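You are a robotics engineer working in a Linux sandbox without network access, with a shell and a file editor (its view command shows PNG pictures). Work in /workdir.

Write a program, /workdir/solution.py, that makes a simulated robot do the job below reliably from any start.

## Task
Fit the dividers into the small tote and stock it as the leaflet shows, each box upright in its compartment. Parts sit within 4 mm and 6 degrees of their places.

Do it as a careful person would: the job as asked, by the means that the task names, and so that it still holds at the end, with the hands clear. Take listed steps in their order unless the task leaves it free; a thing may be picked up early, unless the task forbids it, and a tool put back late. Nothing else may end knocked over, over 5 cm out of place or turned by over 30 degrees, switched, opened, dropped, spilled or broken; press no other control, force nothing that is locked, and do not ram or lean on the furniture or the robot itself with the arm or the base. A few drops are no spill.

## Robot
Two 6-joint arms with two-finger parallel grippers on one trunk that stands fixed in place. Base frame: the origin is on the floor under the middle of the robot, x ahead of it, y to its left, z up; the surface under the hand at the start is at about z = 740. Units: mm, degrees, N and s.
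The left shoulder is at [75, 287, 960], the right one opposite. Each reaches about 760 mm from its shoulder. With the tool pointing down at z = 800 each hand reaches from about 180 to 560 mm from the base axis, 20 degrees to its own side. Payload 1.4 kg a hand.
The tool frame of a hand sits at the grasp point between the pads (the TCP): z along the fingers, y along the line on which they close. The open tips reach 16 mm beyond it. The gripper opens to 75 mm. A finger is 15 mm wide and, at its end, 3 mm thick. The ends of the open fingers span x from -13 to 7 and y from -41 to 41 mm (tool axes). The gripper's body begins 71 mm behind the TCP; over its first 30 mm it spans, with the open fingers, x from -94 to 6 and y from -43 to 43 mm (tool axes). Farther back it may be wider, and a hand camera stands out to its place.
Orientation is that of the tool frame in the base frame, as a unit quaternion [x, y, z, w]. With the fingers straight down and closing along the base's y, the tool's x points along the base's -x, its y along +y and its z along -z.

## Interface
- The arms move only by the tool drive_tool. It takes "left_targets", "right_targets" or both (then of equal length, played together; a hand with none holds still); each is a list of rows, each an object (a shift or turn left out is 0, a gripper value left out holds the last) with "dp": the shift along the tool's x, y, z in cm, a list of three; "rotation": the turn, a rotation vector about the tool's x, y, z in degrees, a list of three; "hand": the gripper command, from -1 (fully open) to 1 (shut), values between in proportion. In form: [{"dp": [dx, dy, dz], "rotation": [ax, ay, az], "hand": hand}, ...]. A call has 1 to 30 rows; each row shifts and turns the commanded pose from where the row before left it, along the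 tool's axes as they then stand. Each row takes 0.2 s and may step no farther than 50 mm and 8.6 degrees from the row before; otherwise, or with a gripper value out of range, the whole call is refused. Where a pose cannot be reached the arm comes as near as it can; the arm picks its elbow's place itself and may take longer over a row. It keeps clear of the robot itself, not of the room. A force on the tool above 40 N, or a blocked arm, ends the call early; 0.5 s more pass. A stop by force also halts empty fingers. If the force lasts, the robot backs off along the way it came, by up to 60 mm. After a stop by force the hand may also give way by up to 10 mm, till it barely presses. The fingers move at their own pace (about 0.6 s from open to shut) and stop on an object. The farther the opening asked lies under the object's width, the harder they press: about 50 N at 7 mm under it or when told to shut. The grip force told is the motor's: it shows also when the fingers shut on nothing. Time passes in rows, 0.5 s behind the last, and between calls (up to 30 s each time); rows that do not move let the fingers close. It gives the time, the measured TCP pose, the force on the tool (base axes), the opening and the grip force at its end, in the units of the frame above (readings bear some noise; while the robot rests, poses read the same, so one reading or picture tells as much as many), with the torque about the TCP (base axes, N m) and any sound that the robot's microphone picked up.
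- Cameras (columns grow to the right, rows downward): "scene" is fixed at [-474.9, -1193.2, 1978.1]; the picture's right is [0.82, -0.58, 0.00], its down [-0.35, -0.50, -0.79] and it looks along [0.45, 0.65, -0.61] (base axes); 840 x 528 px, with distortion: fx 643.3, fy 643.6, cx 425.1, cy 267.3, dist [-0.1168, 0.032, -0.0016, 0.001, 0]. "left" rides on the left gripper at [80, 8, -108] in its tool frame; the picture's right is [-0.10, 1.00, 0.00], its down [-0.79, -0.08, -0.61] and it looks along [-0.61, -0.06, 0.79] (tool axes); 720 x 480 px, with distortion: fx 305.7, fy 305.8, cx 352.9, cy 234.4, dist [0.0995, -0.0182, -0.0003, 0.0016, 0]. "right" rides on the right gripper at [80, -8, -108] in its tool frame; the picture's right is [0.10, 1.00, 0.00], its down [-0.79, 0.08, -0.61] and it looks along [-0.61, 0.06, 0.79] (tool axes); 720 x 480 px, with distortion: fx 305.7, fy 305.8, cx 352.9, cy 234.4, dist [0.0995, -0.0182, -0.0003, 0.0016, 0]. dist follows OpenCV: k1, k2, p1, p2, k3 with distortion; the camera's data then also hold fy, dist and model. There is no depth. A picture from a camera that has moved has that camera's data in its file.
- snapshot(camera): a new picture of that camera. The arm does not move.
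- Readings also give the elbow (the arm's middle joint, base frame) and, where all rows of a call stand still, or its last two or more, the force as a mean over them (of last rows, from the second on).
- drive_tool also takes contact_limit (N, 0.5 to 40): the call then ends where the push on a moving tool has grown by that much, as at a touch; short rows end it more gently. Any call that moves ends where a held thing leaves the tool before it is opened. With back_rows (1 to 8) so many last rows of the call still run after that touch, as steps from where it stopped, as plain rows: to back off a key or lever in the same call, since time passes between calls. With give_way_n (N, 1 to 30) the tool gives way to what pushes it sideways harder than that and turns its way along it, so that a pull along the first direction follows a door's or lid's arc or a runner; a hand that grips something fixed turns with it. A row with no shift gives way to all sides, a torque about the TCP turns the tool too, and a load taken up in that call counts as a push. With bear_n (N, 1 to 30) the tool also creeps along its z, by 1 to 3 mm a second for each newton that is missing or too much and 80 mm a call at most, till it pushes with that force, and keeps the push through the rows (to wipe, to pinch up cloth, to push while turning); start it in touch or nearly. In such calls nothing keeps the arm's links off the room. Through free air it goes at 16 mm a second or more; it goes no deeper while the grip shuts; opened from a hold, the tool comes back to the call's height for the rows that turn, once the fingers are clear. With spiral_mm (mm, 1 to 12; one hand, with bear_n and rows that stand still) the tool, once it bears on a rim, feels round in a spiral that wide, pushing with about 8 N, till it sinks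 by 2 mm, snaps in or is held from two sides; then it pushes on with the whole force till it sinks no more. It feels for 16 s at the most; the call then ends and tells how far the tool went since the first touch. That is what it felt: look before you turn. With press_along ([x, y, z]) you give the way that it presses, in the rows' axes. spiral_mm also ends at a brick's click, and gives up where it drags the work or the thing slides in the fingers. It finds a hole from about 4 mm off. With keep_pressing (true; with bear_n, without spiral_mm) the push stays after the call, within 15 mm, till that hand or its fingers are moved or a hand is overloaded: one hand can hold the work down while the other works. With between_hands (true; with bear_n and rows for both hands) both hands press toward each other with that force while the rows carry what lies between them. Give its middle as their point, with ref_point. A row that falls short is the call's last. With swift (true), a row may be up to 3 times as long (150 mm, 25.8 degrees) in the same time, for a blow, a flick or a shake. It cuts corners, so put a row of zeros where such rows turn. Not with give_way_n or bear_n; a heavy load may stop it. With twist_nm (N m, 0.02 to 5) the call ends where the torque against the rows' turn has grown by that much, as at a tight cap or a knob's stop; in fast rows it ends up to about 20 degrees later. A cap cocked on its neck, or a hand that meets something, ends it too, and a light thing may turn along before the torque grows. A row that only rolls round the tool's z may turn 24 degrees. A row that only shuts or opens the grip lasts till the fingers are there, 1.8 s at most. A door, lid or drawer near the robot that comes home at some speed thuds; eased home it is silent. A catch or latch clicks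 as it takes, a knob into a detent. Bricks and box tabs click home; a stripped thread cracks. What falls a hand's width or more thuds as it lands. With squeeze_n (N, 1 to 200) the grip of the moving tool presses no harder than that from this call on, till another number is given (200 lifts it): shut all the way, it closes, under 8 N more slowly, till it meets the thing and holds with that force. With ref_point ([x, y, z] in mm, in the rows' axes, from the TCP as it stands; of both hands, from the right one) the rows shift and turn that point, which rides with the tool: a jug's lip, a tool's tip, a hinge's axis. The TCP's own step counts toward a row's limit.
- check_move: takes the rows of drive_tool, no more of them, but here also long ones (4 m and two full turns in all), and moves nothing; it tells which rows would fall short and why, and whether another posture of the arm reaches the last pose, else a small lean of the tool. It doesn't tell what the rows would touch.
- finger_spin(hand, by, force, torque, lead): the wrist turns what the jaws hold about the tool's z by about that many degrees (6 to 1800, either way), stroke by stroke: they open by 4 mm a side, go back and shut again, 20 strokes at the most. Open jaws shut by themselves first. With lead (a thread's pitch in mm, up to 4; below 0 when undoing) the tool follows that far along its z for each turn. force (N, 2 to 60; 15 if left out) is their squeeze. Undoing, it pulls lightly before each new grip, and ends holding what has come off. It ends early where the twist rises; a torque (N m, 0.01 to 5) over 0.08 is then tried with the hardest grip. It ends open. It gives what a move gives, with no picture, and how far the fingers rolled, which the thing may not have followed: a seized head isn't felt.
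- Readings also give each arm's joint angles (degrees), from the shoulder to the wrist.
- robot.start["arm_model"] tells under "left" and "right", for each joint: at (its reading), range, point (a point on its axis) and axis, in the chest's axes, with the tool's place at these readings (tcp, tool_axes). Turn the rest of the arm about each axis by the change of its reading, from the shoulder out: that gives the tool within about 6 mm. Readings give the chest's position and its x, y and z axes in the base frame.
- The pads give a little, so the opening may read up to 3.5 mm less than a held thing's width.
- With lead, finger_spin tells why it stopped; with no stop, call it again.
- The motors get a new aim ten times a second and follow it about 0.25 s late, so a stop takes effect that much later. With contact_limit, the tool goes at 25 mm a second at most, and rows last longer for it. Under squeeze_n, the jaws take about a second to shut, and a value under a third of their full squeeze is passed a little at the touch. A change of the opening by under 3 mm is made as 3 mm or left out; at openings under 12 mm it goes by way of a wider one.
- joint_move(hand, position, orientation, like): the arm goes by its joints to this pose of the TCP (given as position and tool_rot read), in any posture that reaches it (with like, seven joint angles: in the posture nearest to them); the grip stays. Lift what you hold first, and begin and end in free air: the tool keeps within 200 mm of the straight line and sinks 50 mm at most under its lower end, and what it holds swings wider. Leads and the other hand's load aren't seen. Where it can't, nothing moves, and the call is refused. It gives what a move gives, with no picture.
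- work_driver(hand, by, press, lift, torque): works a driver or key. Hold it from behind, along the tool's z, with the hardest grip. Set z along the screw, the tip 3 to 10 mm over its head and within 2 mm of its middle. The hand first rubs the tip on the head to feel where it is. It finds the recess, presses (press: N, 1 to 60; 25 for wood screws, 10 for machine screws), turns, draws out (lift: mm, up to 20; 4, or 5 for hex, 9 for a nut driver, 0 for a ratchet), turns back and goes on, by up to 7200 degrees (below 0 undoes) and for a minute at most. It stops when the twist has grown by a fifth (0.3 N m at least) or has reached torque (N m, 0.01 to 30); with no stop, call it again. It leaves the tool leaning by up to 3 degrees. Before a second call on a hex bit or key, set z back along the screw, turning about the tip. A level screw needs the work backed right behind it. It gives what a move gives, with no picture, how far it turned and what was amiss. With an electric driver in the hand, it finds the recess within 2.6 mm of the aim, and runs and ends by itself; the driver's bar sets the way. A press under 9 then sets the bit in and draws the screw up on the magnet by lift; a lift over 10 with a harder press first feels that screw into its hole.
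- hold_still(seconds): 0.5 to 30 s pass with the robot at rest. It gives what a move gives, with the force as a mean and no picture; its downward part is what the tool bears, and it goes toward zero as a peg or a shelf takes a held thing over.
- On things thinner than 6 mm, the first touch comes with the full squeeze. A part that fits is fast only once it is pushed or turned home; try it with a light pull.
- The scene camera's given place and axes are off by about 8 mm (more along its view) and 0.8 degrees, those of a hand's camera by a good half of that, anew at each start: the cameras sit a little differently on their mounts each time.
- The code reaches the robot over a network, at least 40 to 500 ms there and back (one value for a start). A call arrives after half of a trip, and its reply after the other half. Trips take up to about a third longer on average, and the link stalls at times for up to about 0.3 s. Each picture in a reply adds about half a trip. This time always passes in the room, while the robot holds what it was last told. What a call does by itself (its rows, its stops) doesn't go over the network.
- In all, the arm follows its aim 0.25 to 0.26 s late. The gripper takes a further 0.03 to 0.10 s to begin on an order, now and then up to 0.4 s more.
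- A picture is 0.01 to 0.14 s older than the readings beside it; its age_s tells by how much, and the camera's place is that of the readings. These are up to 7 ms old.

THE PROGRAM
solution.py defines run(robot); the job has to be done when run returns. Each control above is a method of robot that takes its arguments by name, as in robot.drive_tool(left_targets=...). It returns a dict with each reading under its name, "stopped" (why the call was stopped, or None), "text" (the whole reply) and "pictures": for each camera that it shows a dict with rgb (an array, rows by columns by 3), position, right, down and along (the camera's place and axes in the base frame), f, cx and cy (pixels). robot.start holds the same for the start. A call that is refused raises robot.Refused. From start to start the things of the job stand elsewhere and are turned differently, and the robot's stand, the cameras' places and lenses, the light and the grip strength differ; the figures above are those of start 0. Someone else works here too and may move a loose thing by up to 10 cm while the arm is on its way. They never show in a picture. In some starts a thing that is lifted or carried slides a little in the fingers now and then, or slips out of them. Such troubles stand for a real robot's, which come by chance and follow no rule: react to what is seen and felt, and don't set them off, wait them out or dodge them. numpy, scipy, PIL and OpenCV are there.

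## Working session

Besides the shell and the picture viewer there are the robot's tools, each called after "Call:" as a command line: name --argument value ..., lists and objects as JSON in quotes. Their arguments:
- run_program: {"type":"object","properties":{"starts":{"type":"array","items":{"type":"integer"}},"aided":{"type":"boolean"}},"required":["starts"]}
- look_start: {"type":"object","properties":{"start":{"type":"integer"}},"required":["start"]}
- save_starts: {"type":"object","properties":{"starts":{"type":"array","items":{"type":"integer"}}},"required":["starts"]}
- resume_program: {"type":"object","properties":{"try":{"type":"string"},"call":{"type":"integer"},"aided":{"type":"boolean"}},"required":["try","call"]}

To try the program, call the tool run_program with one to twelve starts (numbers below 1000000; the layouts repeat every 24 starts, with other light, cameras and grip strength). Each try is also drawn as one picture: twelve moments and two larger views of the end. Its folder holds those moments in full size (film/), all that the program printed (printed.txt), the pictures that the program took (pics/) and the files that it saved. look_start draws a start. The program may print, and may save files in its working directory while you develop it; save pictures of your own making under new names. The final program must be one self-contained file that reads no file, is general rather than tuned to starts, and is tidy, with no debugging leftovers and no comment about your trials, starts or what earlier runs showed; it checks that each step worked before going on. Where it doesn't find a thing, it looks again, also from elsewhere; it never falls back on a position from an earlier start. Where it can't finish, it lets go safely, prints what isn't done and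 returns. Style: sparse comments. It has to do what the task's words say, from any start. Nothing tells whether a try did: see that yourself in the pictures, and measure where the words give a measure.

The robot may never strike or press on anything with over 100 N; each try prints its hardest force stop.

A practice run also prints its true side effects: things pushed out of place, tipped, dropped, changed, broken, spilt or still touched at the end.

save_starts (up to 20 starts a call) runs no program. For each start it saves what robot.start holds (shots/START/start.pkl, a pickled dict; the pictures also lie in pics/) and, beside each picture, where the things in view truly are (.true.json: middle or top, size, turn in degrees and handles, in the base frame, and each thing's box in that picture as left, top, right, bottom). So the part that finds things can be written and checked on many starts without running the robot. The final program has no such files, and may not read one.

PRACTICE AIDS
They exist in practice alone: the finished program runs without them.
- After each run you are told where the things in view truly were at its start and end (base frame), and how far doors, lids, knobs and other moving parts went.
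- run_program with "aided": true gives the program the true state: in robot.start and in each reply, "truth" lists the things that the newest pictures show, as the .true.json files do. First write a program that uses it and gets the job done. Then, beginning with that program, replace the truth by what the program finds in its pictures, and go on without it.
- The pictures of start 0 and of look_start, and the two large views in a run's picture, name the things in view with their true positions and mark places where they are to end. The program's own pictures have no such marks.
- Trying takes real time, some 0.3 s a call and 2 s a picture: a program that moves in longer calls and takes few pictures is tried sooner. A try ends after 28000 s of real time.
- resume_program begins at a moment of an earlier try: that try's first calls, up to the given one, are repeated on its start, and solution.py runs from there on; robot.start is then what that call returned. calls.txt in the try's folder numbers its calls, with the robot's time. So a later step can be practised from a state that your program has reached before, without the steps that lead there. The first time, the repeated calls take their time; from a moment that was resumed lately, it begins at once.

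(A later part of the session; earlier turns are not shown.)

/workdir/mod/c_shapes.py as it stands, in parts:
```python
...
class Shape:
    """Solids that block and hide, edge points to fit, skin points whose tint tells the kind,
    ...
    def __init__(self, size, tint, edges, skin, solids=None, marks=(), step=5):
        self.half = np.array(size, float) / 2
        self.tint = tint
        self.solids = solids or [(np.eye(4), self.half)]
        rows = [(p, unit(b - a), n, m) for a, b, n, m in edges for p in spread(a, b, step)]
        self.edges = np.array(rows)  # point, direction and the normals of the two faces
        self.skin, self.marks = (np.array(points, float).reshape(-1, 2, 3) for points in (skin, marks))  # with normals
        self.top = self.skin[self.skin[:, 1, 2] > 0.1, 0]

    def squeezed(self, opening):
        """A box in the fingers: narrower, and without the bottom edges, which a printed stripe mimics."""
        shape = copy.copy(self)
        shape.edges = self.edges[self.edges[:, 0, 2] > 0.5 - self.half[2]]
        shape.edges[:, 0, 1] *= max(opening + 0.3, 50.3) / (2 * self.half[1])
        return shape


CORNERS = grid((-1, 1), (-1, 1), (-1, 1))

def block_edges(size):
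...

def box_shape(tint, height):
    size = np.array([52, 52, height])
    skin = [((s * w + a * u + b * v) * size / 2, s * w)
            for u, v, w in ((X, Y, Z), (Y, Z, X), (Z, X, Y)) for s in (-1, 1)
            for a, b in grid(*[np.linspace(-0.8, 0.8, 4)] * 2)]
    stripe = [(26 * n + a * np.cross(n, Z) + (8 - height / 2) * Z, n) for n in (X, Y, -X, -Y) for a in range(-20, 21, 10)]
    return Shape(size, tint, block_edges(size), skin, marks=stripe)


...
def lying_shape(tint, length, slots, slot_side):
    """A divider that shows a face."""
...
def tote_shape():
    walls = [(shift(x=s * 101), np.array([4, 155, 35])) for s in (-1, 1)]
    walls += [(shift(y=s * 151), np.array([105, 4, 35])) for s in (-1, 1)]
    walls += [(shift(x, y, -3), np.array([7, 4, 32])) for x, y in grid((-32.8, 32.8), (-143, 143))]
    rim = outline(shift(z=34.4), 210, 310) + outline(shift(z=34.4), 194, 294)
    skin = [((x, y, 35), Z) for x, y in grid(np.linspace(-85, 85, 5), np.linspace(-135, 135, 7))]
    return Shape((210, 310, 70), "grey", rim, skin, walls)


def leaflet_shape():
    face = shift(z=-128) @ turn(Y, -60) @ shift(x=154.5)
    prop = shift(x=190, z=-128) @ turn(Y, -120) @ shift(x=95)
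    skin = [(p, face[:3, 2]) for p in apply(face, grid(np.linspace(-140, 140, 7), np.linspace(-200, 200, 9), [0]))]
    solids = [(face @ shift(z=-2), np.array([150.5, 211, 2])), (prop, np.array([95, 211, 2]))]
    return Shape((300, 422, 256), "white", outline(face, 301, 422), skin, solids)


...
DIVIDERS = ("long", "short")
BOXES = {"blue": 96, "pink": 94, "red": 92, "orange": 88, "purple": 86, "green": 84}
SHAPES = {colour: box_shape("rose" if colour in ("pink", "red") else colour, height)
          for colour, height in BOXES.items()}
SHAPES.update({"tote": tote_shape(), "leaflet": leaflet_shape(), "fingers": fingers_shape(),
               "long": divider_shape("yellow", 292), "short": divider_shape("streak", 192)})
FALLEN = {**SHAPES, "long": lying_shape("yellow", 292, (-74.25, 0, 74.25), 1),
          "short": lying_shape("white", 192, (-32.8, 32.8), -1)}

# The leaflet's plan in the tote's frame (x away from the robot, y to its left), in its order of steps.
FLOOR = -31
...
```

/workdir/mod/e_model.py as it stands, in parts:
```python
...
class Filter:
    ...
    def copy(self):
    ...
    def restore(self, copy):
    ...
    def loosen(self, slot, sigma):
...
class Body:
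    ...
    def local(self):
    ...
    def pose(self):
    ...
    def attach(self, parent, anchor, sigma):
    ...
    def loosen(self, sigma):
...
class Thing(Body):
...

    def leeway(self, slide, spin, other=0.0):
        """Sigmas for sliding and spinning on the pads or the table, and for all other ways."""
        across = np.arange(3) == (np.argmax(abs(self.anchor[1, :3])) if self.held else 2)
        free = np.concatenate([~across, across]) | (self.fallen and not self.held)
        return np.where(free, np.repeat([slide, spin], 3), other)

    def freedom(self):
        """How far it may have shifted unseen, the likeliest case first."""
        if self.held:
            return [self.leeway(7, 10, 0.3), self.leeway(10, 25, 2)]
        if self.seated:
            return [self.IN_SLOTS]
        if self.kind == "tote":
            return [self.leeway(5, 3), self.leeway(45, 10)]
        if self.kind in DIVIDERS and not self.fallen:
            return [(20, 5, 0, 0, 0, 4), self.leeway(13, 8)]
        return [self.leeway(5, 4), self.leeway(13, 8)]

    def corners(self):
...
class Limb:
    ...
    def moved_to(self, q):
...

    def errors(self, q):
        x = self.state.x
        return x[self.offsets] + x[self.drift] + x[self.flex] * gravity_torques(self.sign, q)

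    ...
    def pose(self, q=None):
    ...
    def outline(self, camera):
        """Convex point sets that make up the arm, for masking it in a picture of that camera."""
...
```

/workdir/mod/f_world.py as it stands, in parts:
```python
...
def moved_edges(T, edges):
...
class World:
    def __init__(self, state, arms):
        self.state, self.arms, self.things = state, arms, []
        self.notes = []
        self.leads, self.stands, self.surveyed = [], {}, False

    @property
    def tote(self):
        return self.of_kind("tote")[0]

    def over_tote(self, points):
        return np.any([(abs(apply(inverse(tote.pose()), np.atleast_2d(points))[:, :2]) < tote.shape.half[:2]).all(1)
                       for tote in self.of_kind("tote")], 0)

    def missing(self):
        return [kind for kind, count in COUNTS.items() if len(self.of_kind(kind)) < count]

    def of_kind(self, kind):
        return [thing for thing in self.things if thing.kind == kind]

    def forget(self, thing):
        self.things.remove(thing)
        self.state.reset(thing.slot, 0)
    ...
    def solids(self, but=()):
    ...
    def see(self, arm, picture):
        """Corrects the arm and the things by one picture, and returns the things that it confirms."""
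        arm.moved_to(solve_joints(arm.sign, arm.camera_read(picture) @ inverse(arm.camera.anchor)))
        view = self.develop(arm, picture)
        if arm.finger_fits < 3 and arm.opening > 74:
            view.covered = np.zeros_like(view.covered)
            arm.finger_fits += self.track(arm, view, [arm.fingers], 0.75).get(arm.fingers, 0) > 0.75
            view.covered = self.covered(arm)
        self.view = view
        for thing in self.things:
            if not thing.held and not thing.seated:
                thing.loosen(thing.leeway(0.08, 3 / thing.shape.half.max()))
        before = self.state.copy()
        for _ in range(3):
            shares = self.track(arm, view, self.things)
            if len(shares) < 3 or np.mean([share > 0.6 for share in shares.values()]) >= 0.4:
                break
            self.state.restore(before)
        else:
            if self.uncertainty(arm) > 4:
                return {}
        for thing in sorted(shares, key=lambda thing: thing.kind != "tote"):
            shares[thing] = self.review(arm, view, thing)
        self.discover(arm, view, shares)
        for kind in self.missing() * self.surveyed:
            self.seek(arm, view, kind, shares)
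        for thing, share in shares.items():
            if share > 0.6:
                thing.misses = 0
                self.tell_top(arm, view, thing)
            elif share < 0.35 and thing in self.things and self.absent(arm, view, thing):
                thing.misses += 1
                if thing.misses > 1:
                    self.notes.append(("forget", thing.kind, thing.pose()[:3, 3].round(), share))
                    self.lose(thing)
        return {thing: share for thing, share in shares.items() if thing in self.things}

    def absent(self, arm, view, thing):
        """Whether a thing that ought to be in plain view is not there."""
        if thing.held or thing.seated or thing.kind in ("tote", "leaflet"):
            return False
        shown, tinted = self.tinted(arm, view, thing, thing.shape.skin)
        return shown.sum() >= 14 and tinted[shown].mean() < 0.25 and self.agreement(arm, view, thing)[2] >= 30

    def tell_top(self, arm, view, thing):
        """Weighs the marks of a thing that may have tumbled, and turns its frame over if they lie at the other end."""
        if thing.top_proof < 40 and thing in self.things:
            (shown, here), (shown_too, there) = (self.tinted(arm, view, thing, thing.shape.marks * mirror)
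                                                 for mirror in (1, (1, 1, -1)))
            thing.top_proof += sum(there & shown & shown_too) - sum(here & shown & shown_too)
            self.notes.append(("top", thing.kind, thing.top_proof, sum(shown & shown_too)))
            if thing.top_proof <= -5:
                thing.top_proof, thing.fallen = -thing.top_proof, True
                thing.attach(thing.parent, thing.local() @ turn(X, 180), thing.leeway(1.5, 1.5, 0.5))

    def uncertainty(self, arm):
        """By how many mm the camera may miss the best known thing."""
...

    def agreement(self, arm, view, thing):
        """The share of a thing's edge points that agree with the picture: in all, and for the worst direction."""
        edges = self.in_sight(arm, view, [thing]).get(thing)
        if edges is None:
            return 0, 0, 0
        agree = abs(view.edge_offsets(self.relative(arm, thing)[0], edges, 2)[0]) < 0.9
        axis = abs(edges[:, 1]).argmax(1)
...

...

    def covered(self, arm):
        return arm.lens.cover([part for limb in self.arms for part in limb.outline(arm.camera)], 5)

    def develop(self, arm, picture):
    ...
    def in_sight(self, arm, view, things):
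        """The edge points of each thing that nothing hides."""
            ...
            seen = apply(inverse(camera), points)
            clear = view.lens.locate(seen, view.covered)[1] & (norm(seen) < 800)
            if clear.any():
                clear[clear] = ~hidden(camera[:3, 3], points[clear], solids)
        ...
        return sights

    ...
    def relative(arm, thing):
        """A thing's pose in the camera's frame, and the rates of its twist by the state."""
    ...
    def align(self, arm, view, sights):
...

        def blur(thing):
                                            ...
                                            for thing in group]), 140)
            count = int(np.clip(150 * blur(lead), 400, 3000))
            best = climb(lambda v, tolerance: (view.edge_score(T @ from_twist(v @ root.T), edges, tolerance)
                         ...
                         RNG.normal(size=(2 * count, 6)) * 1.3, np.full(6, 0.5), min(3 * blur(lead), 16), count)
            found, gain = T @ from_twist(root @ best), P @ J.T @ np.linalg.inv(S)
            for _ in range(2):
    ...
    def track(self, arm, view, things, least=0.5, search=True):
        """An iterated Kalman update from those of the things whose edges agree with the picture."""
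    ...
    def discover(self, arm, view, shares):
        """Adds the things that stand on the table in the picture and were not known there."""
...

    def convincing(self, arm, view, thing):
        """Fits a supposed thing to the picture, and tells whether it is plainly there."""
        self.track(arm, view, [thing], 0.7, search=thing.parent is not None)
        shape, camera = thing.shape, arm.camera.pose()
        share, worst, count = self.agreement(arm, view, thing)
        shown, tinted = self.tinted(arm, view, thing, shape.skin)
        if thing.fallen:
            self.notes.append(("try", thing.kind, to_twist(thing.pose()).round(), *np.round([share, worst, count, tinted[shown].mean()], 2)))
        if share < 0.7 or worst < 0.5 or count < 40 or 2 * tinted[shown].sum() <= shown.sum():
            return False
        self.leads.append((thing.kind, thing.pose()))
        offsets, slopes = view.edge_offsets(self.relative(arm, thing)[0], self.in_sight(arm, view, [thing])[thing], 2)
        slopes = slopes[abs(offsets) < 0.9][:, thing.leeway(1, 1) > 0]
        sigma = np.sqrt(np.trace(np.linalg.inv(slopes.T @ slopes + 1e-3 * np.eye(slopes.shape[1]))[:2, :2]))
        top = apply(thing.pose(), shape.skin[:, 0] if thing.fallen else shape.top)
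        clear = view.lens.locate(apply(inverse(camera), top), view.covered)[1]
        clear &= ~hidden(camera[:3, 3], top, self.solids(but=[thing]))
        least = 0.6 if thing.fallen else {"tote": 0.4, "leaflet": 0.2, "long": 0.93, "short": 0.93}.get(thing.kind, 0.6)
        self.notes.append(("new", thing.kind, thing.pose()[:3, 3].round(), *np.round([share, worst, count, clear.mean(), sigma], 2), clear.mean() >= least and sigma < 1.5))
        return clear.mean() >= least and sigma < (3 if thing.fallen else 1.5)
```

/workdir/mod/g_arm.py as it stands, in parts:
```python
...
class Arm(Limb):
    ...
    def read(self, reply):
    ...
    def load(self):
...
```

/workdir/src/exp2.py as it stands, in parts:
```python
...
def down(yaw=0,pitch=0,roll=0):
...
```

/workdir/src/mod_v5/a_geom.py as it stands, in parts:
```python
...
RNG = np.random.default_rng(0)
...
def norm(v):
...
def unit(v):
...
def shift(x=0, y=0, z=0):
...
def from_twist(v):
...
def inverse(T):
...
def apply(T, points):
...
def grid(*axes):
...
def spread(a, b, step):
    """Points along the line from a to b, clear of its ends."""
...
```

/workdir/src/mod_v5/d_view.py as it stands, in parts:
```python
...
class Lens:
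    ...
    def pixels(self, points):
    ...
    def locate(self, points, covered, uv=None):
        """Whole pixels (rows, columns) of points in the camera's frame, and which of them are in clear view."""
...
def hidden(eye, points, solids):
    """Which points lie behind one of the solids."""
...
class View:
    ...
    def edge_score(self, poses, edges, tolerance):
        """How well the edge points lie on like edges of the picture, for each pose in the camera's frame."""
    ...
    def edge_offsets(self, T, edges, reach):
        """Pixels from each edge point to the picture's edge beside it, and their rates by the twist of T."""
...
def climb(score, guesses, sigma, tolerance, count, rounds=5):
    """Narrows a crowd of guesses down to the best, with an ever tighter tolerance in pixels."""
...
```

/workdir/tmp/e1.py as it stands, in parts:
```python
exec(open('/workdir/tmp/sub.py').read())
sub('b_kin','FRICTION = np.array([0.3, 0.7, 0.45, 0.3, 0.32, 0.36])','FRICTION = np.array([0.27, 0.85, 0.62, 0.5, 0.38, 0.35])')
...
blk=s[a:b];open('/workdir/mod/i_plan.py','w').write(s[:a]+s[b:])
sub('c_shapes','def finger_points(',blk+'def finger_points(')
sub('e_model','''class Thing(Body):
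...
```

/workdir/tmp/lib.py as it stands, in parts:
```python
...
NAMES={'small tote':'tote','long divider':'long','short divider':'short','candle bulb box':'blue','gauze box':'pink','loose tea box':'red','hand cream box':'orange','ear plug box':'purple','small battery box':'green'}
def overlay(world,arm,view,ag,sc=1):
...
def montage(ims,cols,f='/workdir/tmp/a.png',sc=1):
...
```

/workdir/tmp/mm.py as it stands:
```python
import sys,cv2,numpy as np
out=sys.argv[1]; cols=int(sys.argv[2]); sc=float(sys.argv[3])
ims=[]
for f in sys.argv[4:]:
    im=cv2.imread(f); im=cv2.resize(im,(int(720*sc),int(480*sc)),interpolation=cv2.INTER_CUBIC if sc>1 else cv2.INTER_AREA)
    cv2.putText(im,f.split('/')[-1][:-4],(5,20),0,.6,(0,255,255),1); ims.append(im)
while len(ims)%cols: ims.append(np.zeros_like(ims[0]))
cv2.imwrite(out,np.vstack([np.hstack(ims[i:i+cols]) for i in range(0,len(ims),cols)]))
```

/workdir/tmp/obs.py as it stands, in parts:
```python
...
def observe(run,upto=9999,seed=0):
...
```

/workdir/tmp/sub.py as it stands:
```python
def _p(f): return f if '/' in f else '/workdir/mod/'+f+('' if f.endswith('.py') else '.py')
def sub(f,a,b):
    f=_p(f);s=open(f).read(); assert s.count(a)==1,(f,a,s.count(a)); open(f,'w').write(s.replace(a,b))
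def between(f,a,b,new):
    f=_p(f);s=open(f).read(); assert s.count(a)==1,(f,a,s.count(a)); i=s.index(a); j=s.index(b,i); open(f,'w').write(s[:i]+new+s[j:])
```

View /workdir/tmp/a.png

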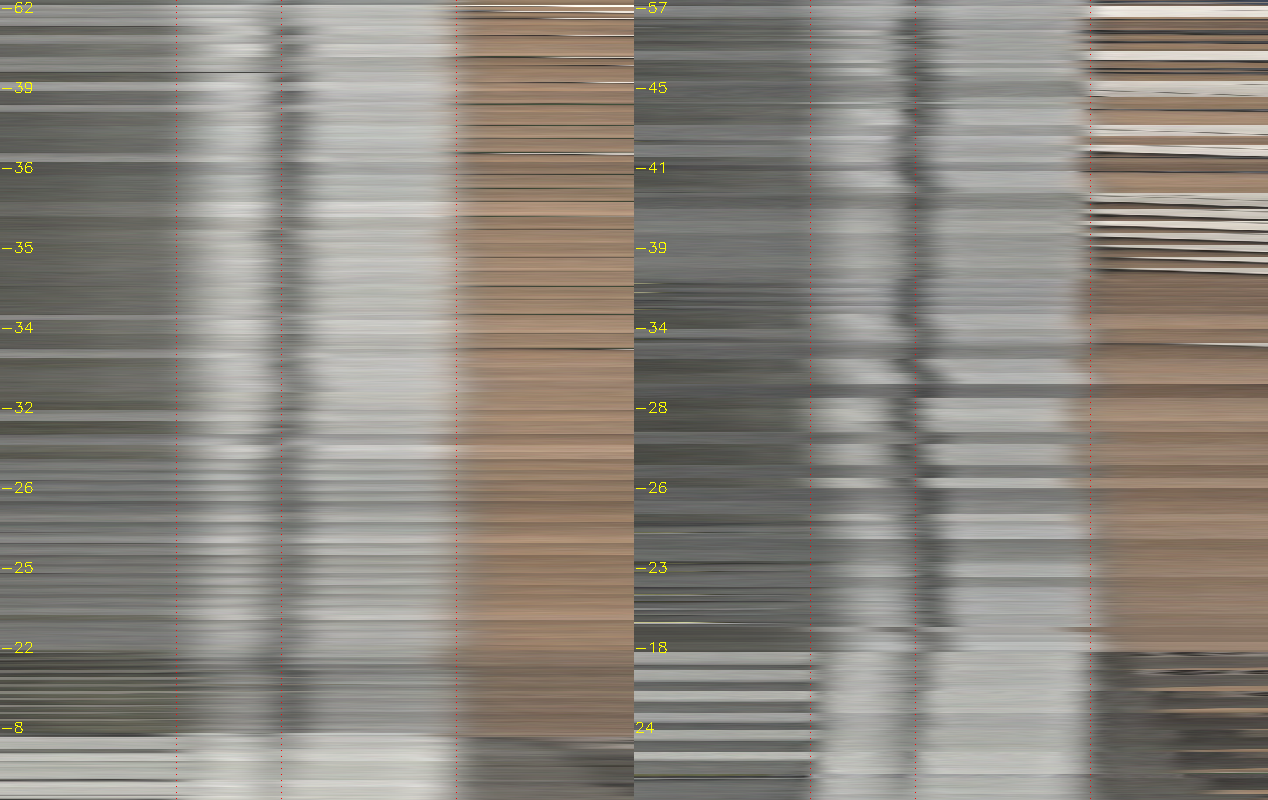

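```bash
cd /workdir; cp -r mod src/mod_v5b; cat > tmp/e2.py <<'E'
exec(open('/workdir/tmp/sub.py').read())
between('c_shapes','        rows = [(p, unit(b - a), n, m)','        self.skin, self.marks','''        rows = [(p, unit(b - a), n, m) for a, b, n, m in edges for p in spread(a, b, step)]
        self.edges = np.array(rows)  # point, direction and the normals of the two faces
        self.ranges = np.tile([0, 800], (len(rows), 1))  # from how far each shows clearly
''')
between('c_shapes','    def squeezed','CORNERS = ','''    def squeezed(self, opening):
        shape = copy.deepcopy(self)
        shape.edges[:, 0, 1] *= max(opening + 0.3, 50.3) / (2 * self.half[1])
        return shape


''')
sub('c_shapes','''def box_shape(tint, height):
    size = np.array([52, 52, height])
''','''def box_shape(colour, standing):
    """A standing box goes without its bottom edges, which the stripe printed above them mimics."""
    height = BOXES[colour]
    size = np.array([52, 52, height])
''')
sub('c_shapes','''    return Shape(size, tint, block_edges(size), skin, marks=stripe)''','''    edges = [edge for edge in block_edges(size) if edge[1][2] > 0 or not standing]
    return Shape(size, "rose" if colour in ("pink", "red") else colour, edges, skin, marks=stripe)''')
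between('c_shapes','    rim = outline(shift(z=34.4)','def leaflet_shape','''    rim = [edge for inset in (0, 8.5, 15.5) for edge in outline(shift(z=34.4), 210 - inset, 310 - inset)]
    skin = [((x, y, 35), Z) for x, y in grid(np.linspace(-85, 85, 5), np.linspace(-135, 135, 7))]
    shape = Shape((210, 310, 70), "grey", rim, skin, walls)
    # From near, the groove in the rim is sharp and the rounded inner edge is not.
    inset = (shape.half - abs(shape.edges[:, 0]))[:, :2].min(1)
    shape.ranges[(inset > 2) & (inset < 6), 1] = shape.ranges[inset > 6, 0] = 210
    return shape


''')
between('c_shapes','SHAPES = {colour: box_shape','SHAPES.update(','''SHAPES = {colour: box_shape(colour, True) for colour in BOXES}
''')
between('c_shapes','FALLEN = {**SHAPES','# The leaflet','''FALLEN = {**SHAPES, **{colour: box_shape(colour, False) for colour in BOXES},
          "long": lying_shape("yellow", 292, (-74.25, 0, 74.25), 1), "short": lying_shape("white", 192, (-32.8, 32.8), -1)}

''')
sub('e_model','''            return [self.leeway(7, 10, 0.3), self.leeway(10, 25, 2)]''','''            return [self.leeway(4, 5, 0.3), self.leeway(10, 20, 1)]''')
sub('e_model','''        return [self.leeway(5, 4), self.leeway(13, 8)]
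''','''        return [self.leeway(5, 4), self.leeway(13, 8)][:1 if self.parent else 2]
''')
sub('e_model','''    def errors(self, q):''','''    def doubt(self, degrees):
        self.state.loosen(self.drift, degrees)
        self.state.loosen(self.offsets, degrees / 2)

    def errors(self, q):''')
between('f_world','        before = self.state.copy()\n        for _ in range(3):','        self.discover(','''        shares = self.locate(arm, view)
        if shares is None:
            return {}
        for thing in sorted({*shares, *self.of_kind("tote")}, key=lambda thing: (thing.kind != "tote", self.things.index(thing))):
            if not thing.rides or shares.get(self.tote, 1) > 0.5:
                shares.update(self.review(arm, view, thing))
''')
sub('f_world','''            elif share < 0.35 and thing in self.things and self.absent(arm, view, thing):
''','''            elif share < 0.35 and self.absent(arm, view, thing) and (not thing.rides or shares.get(self.tote, 0) > 0.6):
''')
between('f_world','    def absent(self','    def tell_top','''    def locate(self, arm, view):
        """Tracks all things; where most of them disagree, again with ever less trust in the arm."""
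        before = self.state.copy()
        for slack in (0, 0, 0.4, 1.2):
            arm.doubt(slack)
            for thing in self.things * (not self.surveyed):
                thing.loosen(thing.leeway(4 * slack, 2 * slack))
            shares = self.track(arm, view, self.things)
            groups = collections.defaultdict(list)
            for thing in shares:
                if not thing.held:
                    groups[thing.parent or (thing.kind if thing.kind in DIVIDERS else thing)].append(thing)
            fits = [self.agreement(arm, view, *group) for group in groups.values()]
            votes = [share > 0.65 for share, _, count in fits if count >= 25]
            if slack:
                self.notes.append(("locate", slack, votes))
            if sum(votes) >= max(len(votes) / 2, 2) or not slack and len(votes) <= 1 + sum(votes):
                return shares
            self.state.restore(before)
        return self.track(arm, view, self.things) if self.uncertainty(arm) < 4 else None

    def absent(self, arm, view, thing):
        """Whether a thing that ought to be in plain view is not there."""
        if thing.held or thing.seated or thing.kind in ("tote", "leaflet") or thing not in self.things:
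            return False
        shown, tinted = self.tinted(arm, view, thing, thing.shape.skin)
        return shown.sum() >= 14 and tinted[shown].mean() < 0.25 and self.agreement(arm, view, thing)[2] >= 25

''')
between('f_world','    def agreement(self','    def covered','''    def agreement(self, arm, view, *things):
        """The share of these things' edge points that agree with the picture, in all and for the worst direction,
        and how many of the points the picture tells apart."""
        sights = self.in_sight(arm, view, things)
        if not sights:
            return 0, 0, 0
        lead = things[0].pose()
        T = inverse(arm.camera.pose()) @ lead
        edges = np.concatenate([moved_edges(inverse(lead) @ thing.pose(), rows) for thing, rows in sights.items()])
        agree, axis = abs(view.edge_offsets(T, edges, 2)[0]) < 0.9, abs(edges[:, 1]).argmax(1)
        return (agree.mean(), min([agree[axis == k].mean() for k in range(3) if sum(axis == k) >= 8], default=1),
                len(np.unique(view.lens.pixels(apply(T, edges[:, 0])) // 2.5, axis=0)))

    def review(self, arm, view, thing):
        """Fits a thing afresh, with all that rides on it, if it seems to have shifted; returns their agreements."""
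        family = [thing, *(child for child in self.things if child.parent is thing)]
        share, worst, count = self.agreement(arm, view, *family)
        before, anchor, corners = self.state.copy(), thing.anchor, thing.corners()
        for sigma in thing.freedom() * (count >= 25 and not (share > 0.65 and worst > 0.35)):
            thing.attach(thing.parent, anchor if thing.seated else thing.local(), sigma)
            if thing.held and thing.parent is not arm:
                thing.parent.doubt(0.4)
            self.track(arm, view, family, 0.7)
            new_share, new_worst, new_count = self.agreement(arm, view, *family)
            better = (new_share > 0.72 and new_worst > 0.55 and new_share + new_worst > share + worst + 0.3
                      and new_count > 0.7 * count and (abs(self.state.x[thing.slot]) < 3.3 * np.add(sigma, 0.1)).all())
            sure = better and (norm(thing.corners() - corners).max() < 4 or self.plain(arm, view, thing, 0.5))
            self.notes.append(("review", thing.kind, round(share, 2), round(worst, 2), count, round(new_share, 2), round(new_worst, 2), self.state.x[thing.slot].round(1), better, sure))
            if sure:
                break
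            thing.anchor = anchor
            self.state.restore(before)
        shares = {member: self.agreement(arm, view, *(family if member is thing else [member])) for member in family}
        return {member: share for member, (share, _, count) in shares.items() if count}

''')
sub('f_world','''            clear = view.lens.locate(seen, view.covered)[1] & (norm(seen) < 800)
''','''            nearest, farthest = thing.shape.ranges.T
            clear = view.lens.locate(seen, view.covered)[1] & (norm(seen) > nearest) & (norm(seen) < farthest)
''')
s=open('/workdir/mod/f_world.py').read();i=s.index('    def convincing')
s=s[:i]+'''    def convincing(self, arm, view, thing):
        """Fits a supposed thing to the picture, and tells whether it is plainly there."""
        self.track(arm, view, [thing], 0.7, search=thing.parent is not None)
        share, worst, count = self.agreement(arm, view, thing)
        self.notes.append(("new", thing.kind, thing.pose()[:3, 3].round(), *np.round([share, worst, count], 2), False))
        if share < 0.7 or worst < 0.5 or count < 34:
            return False
        if self.plain(arm, view, thing):
            self.notes.append(("new", thing.kind, thing.pose()[:3, 3].round(), *np.round([share, worst, count], 2), True))
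            return True
        if self.plain(arm, view, thing, 0):
            self.leads.append((thing.kind, thing.pose()))
        return False

    def plain(self, arm, view, thing, rigour=1.0):
        """Whether a fitted thing has its tint, enough of it is in sight, and its edges pin it down."""
        shown, tinted = self.tinted(arm, view, thing, thing.shape.skin)
        edges, camera = self.in_sight(arm, view, [thing]).get(thing), arm.camera.pose()
        if edges is None or 2 * tinted[shown].sum() <= shown.sum() and not (thing.parent or thing.kind == "tote" and rigour < 1):
            return False
        offsets, slopes = view.edge_offsets(self.relative(arm, thing)[0], edges, 2)
        slopes = slopes[abs(offsets) < 0.9][:, thing.leeway(1, 1) > 0]
        sigma = np.sqrt(np.trace(np.linalg.inv(slopes.T @ slopes + 1e-3 * np.eye(slopes.shape[1]))[:2, :2]))
        top = apply(thing.pose(), thing.shape.skin[:, 0] if thing.fallen else thing.shape.top)
        clear = view.lens.locate(apply(inverse(camera), top), view.covered)[1]
        if thing.kind != "tote":
            clear &= ~hidden(camera[:3, 3], top, self.solids(but=[thing]))
        least = 0.6 if thing.fallen else {"tote": 0.4, "leaflet": 0.2, "long": 0.93, "short": 0.93}.get(thing.kind, 0.6)
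        return (thing.held or clear.mean() >= least * rigour) and sigma * rigour < (3 if thing.fallen else 1.5)
'''
open('/workdir/mod/f_world.py','w').write(s)
between('e_model','    @property\n    def seated','    def leeway','''    @property
    def rides(self):
        return isinstance(self.parent, Thing)

    @property
    def seated(self):
        return self.kind in DIVIDERS and self.rides

''')
E
python3 tmp/e2.py
cat > tmp/sv.py <<'E'
"""survey test: sv.py seeds run..."""
exec(open('/workdir/tmp/obs.py').read())
def maperr(w,truths):
    A=[];B=[]
    for t in w.things:
        c=[u['centre'] for u in truths if NAMES.get(u['name'])==t.kind]
        if c:
            u=min(c,key=lambda u:norm(t.pose()[:3,3]-u))
            if norm(t.pose()[:3,3]-u)<60 or t.kind!='green': A.append(t.pose()[:2,3]);B.append(u[:2])
    A,B=np.array(A),np.array(B,float);a,b=A-A.mean(0),B-B.mean(0);th=np.arctan2((a[:,0]*b[:,1]-a[:,1]*b[:,0]).sum(),(a*b).sum());R=np.array([[np.cos(th),-np.sin(th)],[np.sin(th),np.cos(th)]])
    e=norm(a@R.T-b);return np.sqrt((e**2).mean()),e.max()
for run in sys.argv[2:]:
  for seed in map(int,sys.argv[1].split(',')):
    out=[];t0=time.time();loc=0;rev=0
    for o in observe(run,30,seed):
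        if o.n==1: tr=o.truth or json.load(open(glob.glob(f"/workdir/shots/{int(run.split('start')[1])%24}/pics/*scene*true.json")[0]))
        old=[v for t,v in o.sh.items() if v!=1 and t.kind!='leaflet']
        out.append(o.arm.side[0]+(f"{100*np.mean(old):.0f}" if old else '..')+f"/{len(o.w.things)}")
        loc+=sum(k[0]=='locate' for k in o.w.notes);rev+=sum(k[0]=='review' and bool(k[-1]) for k in o.w.notes)
        if o.n>=min(o.sv,14): break
    print(run,seed,'err %.1f %.1f'%maperr(o.w,tr),'loc',loc,'rev',rev,'miss',*o.w.missing(),'|',*out,f'{time.time()-t0:.0f}s',flush=True)
E
ls runs | awk -F_ '{print $2, $1}' | sort | awk '{a[$1]=a[$1]" "$2} END{for(k in a) print k, a[k]}' | sort; python3 -c "
import pickle;d=pickle.load(open('/workdir/runs/016_start19/log.pkl','rb'));print(len(d['start']['truth']))"
```

```text
start0  010 011 012 013 014
start1  002
start11  015
start12  006 008 016
start16  009
start19  015 016
start2  015 016 017 018
start22  012 013 014
start3  015
start4  015 016
start5  006 008 009 010 012 013 014
start7  004 005 006 007
start9  015 016 017
16
```

```bash
cd /workdir; A="014_start0 015_start11 016_start12 009_start16 016_start19 015_start19"; B="016_start2 014_start22 015_start3 016_start4 014_start5 016_start9"; echo "$A" > tmp/A; echo "$B" > tmp/B; (python3 tmp/sv.py 0,1 $A > tmp/o1 2>&1 & python3 tmp/sv.py 0,1 $B > tmp/o2 2>&1; wait); cat tmp/o1 tmp/o2 | cut -c1-220
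```

```text
014_start0 0 err 0.9 1.2 loc 0 rev 3 miss purple | r../4 l85/7 r89/10 r91/14 r91/14 r90/15 l81/16 l90/16 l84/16 l91/16 r95/16 l84/17 17s
014_start0 1 err 1.2 2.8 loc 0 rev 2 miss purple | r../5 l84/7 r88/11 r91/14 r92/14 r90/15 l82/16 l87/16 l84/16 l91/16 r95/16 l78/17 15s
015_start11 0 err 1.2 2.2 loc 0 rev 1 miss | r../4 l83/8 r96/11 r90/12 r89/16 r93/18 l77/18 l52/18 l80/18 l79/18 13s
015_start11 1 err 1.3 3.0 loc 3 rev 2 miss leaflet long | r../3 l55/3 r96/8 r90/9 r78/13 r93/15 l76/14 l63/14 l74/15 l77/15 20s
016_start12 0 err 2.6 3.7 loc 0 rev 5 miss | r../5 l84/7 r83/11 r84/16 r90/17 r83/17 l97/17 l92/17 l96/17 l94/17 l89/18 15s
016_start12 1 err 1.0 1.6 loc 0 rev 0 miss | r../5 l91/7 r86/11 r88/16 r94/17 r78/17 l../17 l92/17 l96/17 l94/17 l91/18 13s
Traceback (most recent call last):
  File "/workdir/tmp/sv.py", line 15, in <module>
    for o in observe(run,30,seed):
             ~~~~~~~^^^^^^^^^^^^^
  File "<string>", line 14, in observe
FileNotFoundError: [Errno 2] No such file or directory: '/workdir/runs/009_start16/log.pkl'
016_start2 0 err 1.8 3.3 loc 1 rev 4 miss | r../1 l../6 r57/7 r../9 r83/11 r77/14 l92/15 l80/15 l81/16 l83/17 l90/17 r87/17 l83/18 21s
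016_start2 1 err 2.7 4.3 loc 1 rev 6 miss | r../1 l../6 r57/7 r../9 r82/11 r78/14 l92/15 l80/15 l76/16 l83/17 l87/17 r87/17 l84/18 23s
014_start22 0 err 1.7 3.1 loc 0 rev 3 miss | r../2 l89/7 r67/12 r88/12 r85/13 r80/14 l84/17 l77/17 l87/17 l86/18 r92/18 15s
014_start22 1 err 1.7 3.6 loc 0 rev 3 miss | r../2 l89/7 r63/12 r86/12 r87/13 r79/14 l85/17 l82/17 l88/17 l89/18 r92/18 13s
015_start3 0 err 1.5 2.2 loc 0 rev 2 miss purple | r../5 l89/9 r81/9 r90/10 r82/13 r93/14 l91/14 l96/16 l93/16 l88/16 l86/17 r88/17 r84/17 r90/17 19s
015_start3 1 err 2.8 4.0 loc 0 rev 1 miss purple | r../6 l92/9 r76/10 r88/11 r82/14 r89/15 l90/15 l95/16 l90/16 l88/16 l92/17 r89/17 r86/17 r88/17 18s
016_start4 0 err 1.4 2.5 loc 1 rev 5 miss | r../4 l61/9 r84/12 r68/14 r82/15 r93/17 l81/18 l92/18 l88/18 l85/18 l93/18 16s
016_start4 1 err 1.3 2.1 loc 0 rev 2 miss blue | r../5 l83/9 r84/12 r85/14 r80/15 r92/17 l81/17 l89/17 l85/17 l88/17 l94/17 13s
014_start5 0 err 90.4 344.7 loc 0 rev 4 miss | r../4 l91/11 r63/13 r79/14 r66/14 r82/14 l85/16 l74/17 l90/18 l74/18 r83/17 l72/18 17s
014_start5 1 err 1.7 4.2 loc 0 rev 2 miss | r../4 l91/9 r77/12 r94/13 r86/13 r82/13 l../16 l79/16 l92/16 l81/16 r94/16 l81/18 14s
016_start9 0 err 1.4 2.3 loc 0 rev 1 miss short | r../6 l78/10 r84/11 r85/15 r88/15 r92/15 l80/16 l57/16 l80/16 l83/16 l82/16 r89/16 l72/17 r84/17 16s
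016_start9 1 err 1.3 2.2 loc 0 rev 0 miss short | r../6 l78/10 r84/11 r84/15 r85/15 r91/15 l80/16 l55/16 l80/16 l84/16 l82/16 r90/16 l73/17 r85/17 15s
```

```bash
cd /workdir; cat > tmp/ov.py <<'E'
"""ov.py run seed n... : overlays from the observer"""
exec(open('/workdir/tmp/obs.py').read())
want=list(map(int,sys.argv[3:]));ims=[]
for o in observe(sys.argv[1],max(want),int(sys.argv[2])):
    if o.n>=min(want)-int(os.environ.get('B',0)):
        print(o.n,o.arm.side[0],' '.join(f'{k.kind[:3]}{"*"*k.held}{v:.2f}' for k,v in o.sh.items()))
        for k in o.w.notes:
            if k[0] in('review','locate','forget') and (k[0]!='review' or k[-2]) or k[0]=='new' and k[-1]: print('     ',*k)
    if o.n in want: ims.append(overlay(o.w,o.arm,o.w.view,o.sh))
montage(ims,2)
E
(python3 tmp/sv.py 0,1,2 016_start19 015_start19 > tmp/o1 2>&1 &  python3 tmp/ov.py 014_start5 0 2 3 >tmp/o2; cp tmp/a.png tmp/b.png;  python3 tmp/ov.py 015_start11 1 2 8 >>tmp/o2; wait); cat tmp/o1 tmp/o2 | cut -c1-200; python3 tmp/mm.py tmp/c.png 1 1.0 tmp/b.png tmp/a.png
```

```text
016_start19 0 err 1.6 2.7 loc 0 rev 4 miss long | r../5 l../6 r92/8 r83/11 r82/11 r75/13 l80/14 l84/15 l76/16 l88/16 r94/16 r67/16 l../16 r89/16 19s
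016_start19 1 err 1.8 3.0 loc 0 rev 0 miss long | r../4 l../5 r../8 r80/11 r85/11 r73/13 l79/14 l85/15 l82/15 l89/15 r94/16 r68/16 l../16 r90/16 17s
016_start19 2 err 1.5 2.7 loc 0 rev 2 miss long | r../5 l80/5 r55/7 r82/10 r85/10 r../13 l79/13 l84/15 l86/15 l89/16 r95/17 r68/17 l../17 r89/17 14s
015_start19 0 err 2.7 4.2 loc 0 rev 5 miss | r../5 l../6 r73/8 r73/11 r99/12 r91/12 l68/15 l88/16 l63/17 l92/17 r97/17 r65/18 r72/18 r73/18 17s
015_start19 1 err 1.9 3.5 loc 0 rev 7 miss | r../4 l../5 r../7 r74/11 r93/12 r87/13 l65/16 l72/17 l72/18 l87/18 r95/18 r64/18 r80/18 r74/18 18s
015_start19 2 err 3.8 5.3 loc 1 rev 4 miss | r../5 l80/5 r93/5 r74/7 r../8 r85/11 l58/15 l90/16 l79/17 l92/17 r96/18 r64/18 r79/18 r75/18 21s
2 l ora0.91 blu1.00 gre1.00 ora1.00 red1.00 pin1.00 tot1.00 lon1.00
      new blue [245. 219. 788.] 0.9 0.77 44.0 True
      new green [ 631. -251.  782.] 0.82 0.65 78.0 True
      new orange [ 508. -201.  784.] 0.84 0.72 93.0 True
      new red [268. 356. 786.] 0.77 0.64 63.0 True
      new pink [ 562. -323.  787.] 0.75 0.68 47.0 True
      new tote [439.  43. 775.] 0.76 0.76 318.0 True
      new long [278. -10. 776.] 0.99 0.97 195.0 True
3 r pur0.83 ora0.84 red0.42 blu0.12 gre0.85 ora0.88 pin0.28 tot0.73 lon0.76 pur1.00 blu1.00 gre1.00
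      review purple 0.75 0.31 76 0.83 0.67 [ 0.  -4.6  0.   0.   0.   0.8] True True
      new purple [ 416. -332.  783.] 0.85 0.73 90.0 True
      new blue [ 308. -327.  788.] 0.96 0.95 97.0 True
      new green [ 346. -423.  782.] 0.78 0.69 56.0 True
2 l pur0.55
3 r pur0.95 pur0.98 gre0.97 ora1.00 ora1.00 red1.00 tot1.00 lea1.00
      new orange [ 310. -381.  784.] 0.95 0.91 91.0 True
      new orange [ 575. -310.  784.] 0.96 0.93 90.0 True
      new red [ 441. -303.  786.] 0.9 0.83 82.0 True
      new tote [505. -87. 775.] 1.0 1.0 292.0 True
      new leaflet [701. 122. 868.] 0.95 0.94 88.0 True
4 r pur0.86 pur0.85 gre1.00 ora0.98 ora0.94 blu1.00
      new blue [ 565. -582.  788.] 0.99 0.98 90.0 True
5 r ora0.71 red0.86 tot1.00 blu1.00 sho1.00 sho1.00 sho1.00
      new blue [583. 268. 788.] 0.76 0.68 89.0 True
      new short [428. 246. 776.] 0.89 0.81 139.0 True
      new short [471. 240. 776.] 0.84 0.82 141.0 True
      new short [515. 235. 776.] 0.92 0.83 141.0 True
6 r pur0.86 pur0.92 gre0.95 ora1.00 ora0.94 red0.98 tot1.00 lea0.97 blu0.95 gre1.00 pin1.00
      review leaflet 0.56 0.06 39 0.97 0.95 [ 0.2  0.5  0.   0.   0.  -0. ] True True
      new green [ 730. -437.  782.] 0.82 0.69 91.0 True
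      new pink [ 774. -325.  787.] 0.86 0.75 96.0 True
7 l tot1.00 blu0.77 sho1.00 sho0.71 sho0.78
      locate 0.4 [np.False_, np.False_, np.False_, np.True_]
      locate 1.2 [np.True_, np.False_, np.True_, np.True_]
      new leaflet [702.  10. 868.] 0.98 0.97 102.0 True
8 l sho0.77 sho0.60 sho0.53
      review short 0.6 0.08 56 0.76 0.62 [-1.2 40.3  0.   0.   0.  -0.1] True False
```

View /workdir/tmp/c.png

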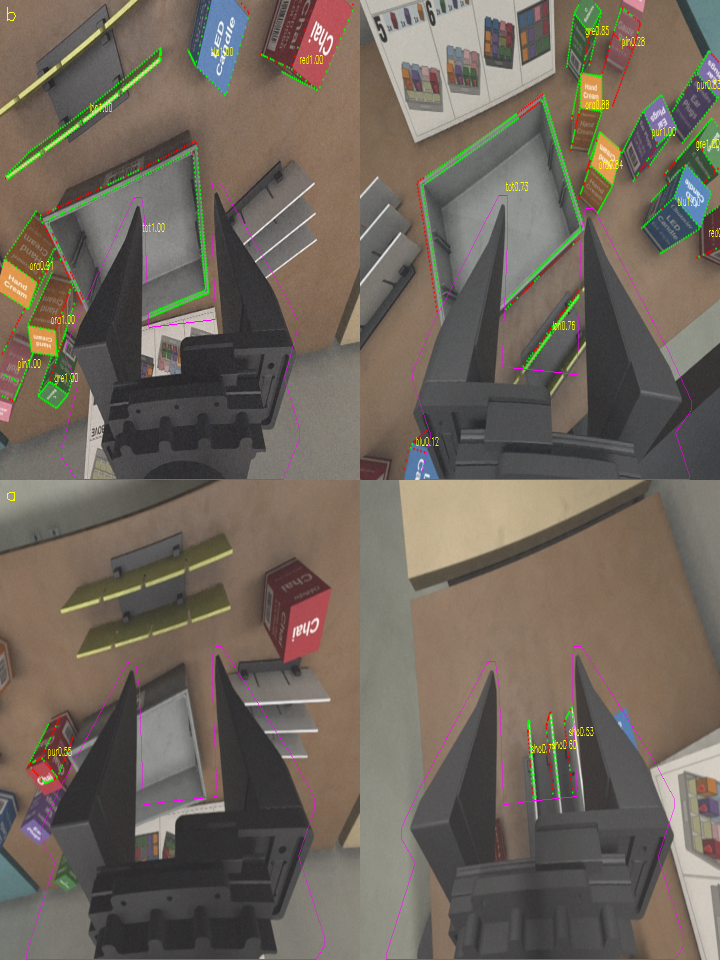

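```bash
cd /workdir; cat > tmp/e3.py <<'E'
exec(open('/workdir/tmp/sub.py').read())
between('f_world','            count = int(np.clip(150 * blur(lead)','            found, gain =','''            tops = [(view.tints[thing.shape.tint], apply(inverse(lead.pose()) @ thing.pose(), thing.shape.top[::3]))
                    for thing in group if thing.kind in BOXES and not thing.fallen and not thing.held and blur(lead) > 5]

            def score(v, tolerance):
                poses = T @ from_twist(v @ root.T)
                total = view.edge_score(poses, edges, tolerance) - 0.1 * (v ** 2).sum(1)
                for tint, points in tops:
                    at, clear = view.lens.locate(apply(poses, points), view.covered)
                    total += (clear * (tint[at] - 0.6)).mean(1) * 0.5 * len(edges) / len(group)
                return total

            count = int(np.clip(150 * blur(lead), 400, 3000))
            best = climb(score, RNG.normal(size=(2 * count, 6)) * 1.3, np.full(6, 0.5), min(3 * blur(lead), 16), count)
''')
sub('f_world','''        self.leads, self.stands, self.surveyed = [], {}, False
''','''        self.leads, self.stands, self.surveyed = [], {}, False
        self.album, self.ignorance = [], state.copy()
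''')
sub('f_world','''        view = self.develop(arm, picture)
        if arm.finger_fits''','''        view = self.develop(arm, picture)
        self.album += [(arm, view, [limb.q for limb in self.arms])] * (not self.surveyed)
        return self.interpret(arm, view)

    def interpret(self, arm, view):
        if arm.finger_fits''')
sub('f_world','''    def locate(self, arm, view):''','''    def leaf_through(self, order):
        """Goes through the first pictures once more, and rates how well they are explained."""
        rating = 0
        for arm in self.arms:
            arm.finger_fits = 0
        for arm, view, joints in (self.album[k] for k in order):
            for limb, q in zip(self.arms, joints):
                limb.moved_to(q)
            for thing in self.interpret(arm, view):
                share, _, count = self.agreement(arm, view, thing)
                rating += (share - 0.65) * min(count, 100)
        return rating

    def calibrate(self):
        """One early mismatch can mislead the filter for good, so it starts over a few times and keeps the best."""
        joints, results = [arm.q for arm in self.arms], []
        for attempt in range(4):
            if attempt:
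                for thing in list(self.things):
                    self.forget(thing)
                self.state.restore(self.ignorance)
                self.leaf_through(RNG.permutation(len(self.album)))
            self.state.P[:] = self.ignorance[1] * 0.3 ** 2
            for arm in self.arms:
                arm.fingers.loosen(0.2)
            for thing in self.things:
                thing.loosen(thing.leeway(4, 2, 0.07))
            rating = self.leaf_through(RNG.permutation(len(self.album)))
            for arm, q in zip(self.arms, joints):
                arm.moved_to(q)
            results.append((rating, self.state.copy(), list(self.state.unused), list(self.things)))
            self.ratings = [round(result[0]) for result in results]
            self.each = getattr(self, "each", []) + [[(t.kind, t.pose()) for t in self.things]]
        _, state, self.state.unused, self.things = max(results, key=lambda result: result[0])
        self.state.restore(state)

    def locate(self, arm, view):''')
E
python3 tmp/e3.py
cat > tmp/sv.py <<'E'
"""survey test: sv.py seeds run..."""
exec(open('/workdir/tmp/obs.py').read())
def maperr(things,truths):
    A=[];B=[]
    for kind,T in things:
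        c=[u['centre'] for u in truths if NAMES.get(u['name'])==kind]
        if c:
            u=min(c,key=lambda u:norm(T[:3,3]-u))
            if norm(T[:3,3]-u)<60 or kind!='green': A.append(T[:2,3]);B.append(u[:2])
    A,B=np.array(A),np.array(B,float);a,b=A-A.mean(0),B-B.mean(0);th=np.arctan2((a[:,0]*b[:,1]-a[:,1]*b[:,0]).sum(),(a*b).sum());R=np.array([[np.cos(th),-np.sin(th)],[np.sin(th),np.cos(th)]])
    e=norm(a@R.T-b);return '%.1f,%.1f/%d'%(np.sqrt((e**2).mean()),e.max(),len(things))
for run in sys.argv[2:]:
  for seed in map(int,sys.argv[1].split(',')):
    out=[];t0=time.time()
    for o in observe(run,30,seed):
        if o.n==1: tr=o.truth
        if o.n==10:
            e0=maperr([(t.kind,t.pose()) for t in o.w.things],tr);o.w.calibrate();break
    print(run,seed,e0,'|',*[f'{r}:{maperr(e,tr)}' for r,e in zip(o.w.ratings,o.w.each)],'miss',*o.w.missing(),f'{time.time()-t0:.0f}s',flush=True)
E
A="014_start0 015_start11 016_start12 016_start19 015_start19 015_start2"; B="016_start2 014_start22 015_start3 016_start4 014_start5 016_start9";(python3 tmp/sv.py 0 $A > tmp/o1 2>&1 & python3 tmp/sv.py 0 $B > tmp/o2 2>&1; wait); cat tmp/o1 tmp/o2 | cut -c1-220
```

```text
014_start0 0 0.9,1.3/16 | 1512:0.9,1.3/16 1454:1.1,1.6/17 1605:0.8,1.4/17 1586:1.1,1.7/17 miss long 103s
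015_start11 0 1.1,2.1/18 | 1463:1.1,2.1/18 1483:1.1,2.2/18 1454:1.1,2.0/18 1439:1.5,2.5/18 miss 110s
016_start12 0 1.1,1.8/17 | 1528:1.1,1.8/17 1551:1.0,1.5/17 1547:1.2,2.2/17 1556:1.0,1.5/17 miss long 66s
016_start19 0 1.4,2.4/17 | 1245:1.6,4.2/17 1272:1.4,2.1/17 1136:1.0,1.5/17 1178:1.4,2.3/17 miss long 80s
015_start19 0 3.2,5.7/17 | 1341:1.5,2.1/18 1290:1.2,2.3/18 1255:1.4,2.3/18 1433:1.4,2.1/18 miss 81s
015_start2 0 3.0,4.2/18 | 1499:1.2,2.0/18 1489:1.3,2.1/18 1470:1.1,1.8/18 1485:1.3,2.2/18 miss 79s
016_start2 0 2.1,3.8/17 | 1321:1.5,2.5/17 955:1.4,2.6/17 1218:3.4,6.1/17 1325:1.3,2.1/17 miss short 106s
014_start22 0 1.1,2.7/18 | 1671:1.1,2.7/18 1677:1.1,2.7/18 1637:1.2,2.7/18 1430:1.5,3.4/18 miss 73s
015_start3 0 1.6,2.2/16 | 1295:3.4,5.1/16 1336:1.4,2.1/16 1388:1.1,1.9/16 1302:1.5,2.4/16 miss long purple 73s
016_start4 0 1.5,2.5/18 | 1762:2.3,4.1/18 1590:114.9,441.5/18 1827:1.7,2.9/18 1389:1.6,2.7/18 miss 90s
014_start5 0 3.5,12.7/17 | 1636:0.9,1.3/17 1538:1.3,2.1/16 133:165.4,361.3/8 1558:1.3,2.0/16 miss long blue 95s
016_start9 0 1.2,2.1/16 | 1282:1.3,2.2/16 1260:1.1,1.8/16 1194:0.8,1.7/16 1268:1.3,1.9/16 miss short 86s
```

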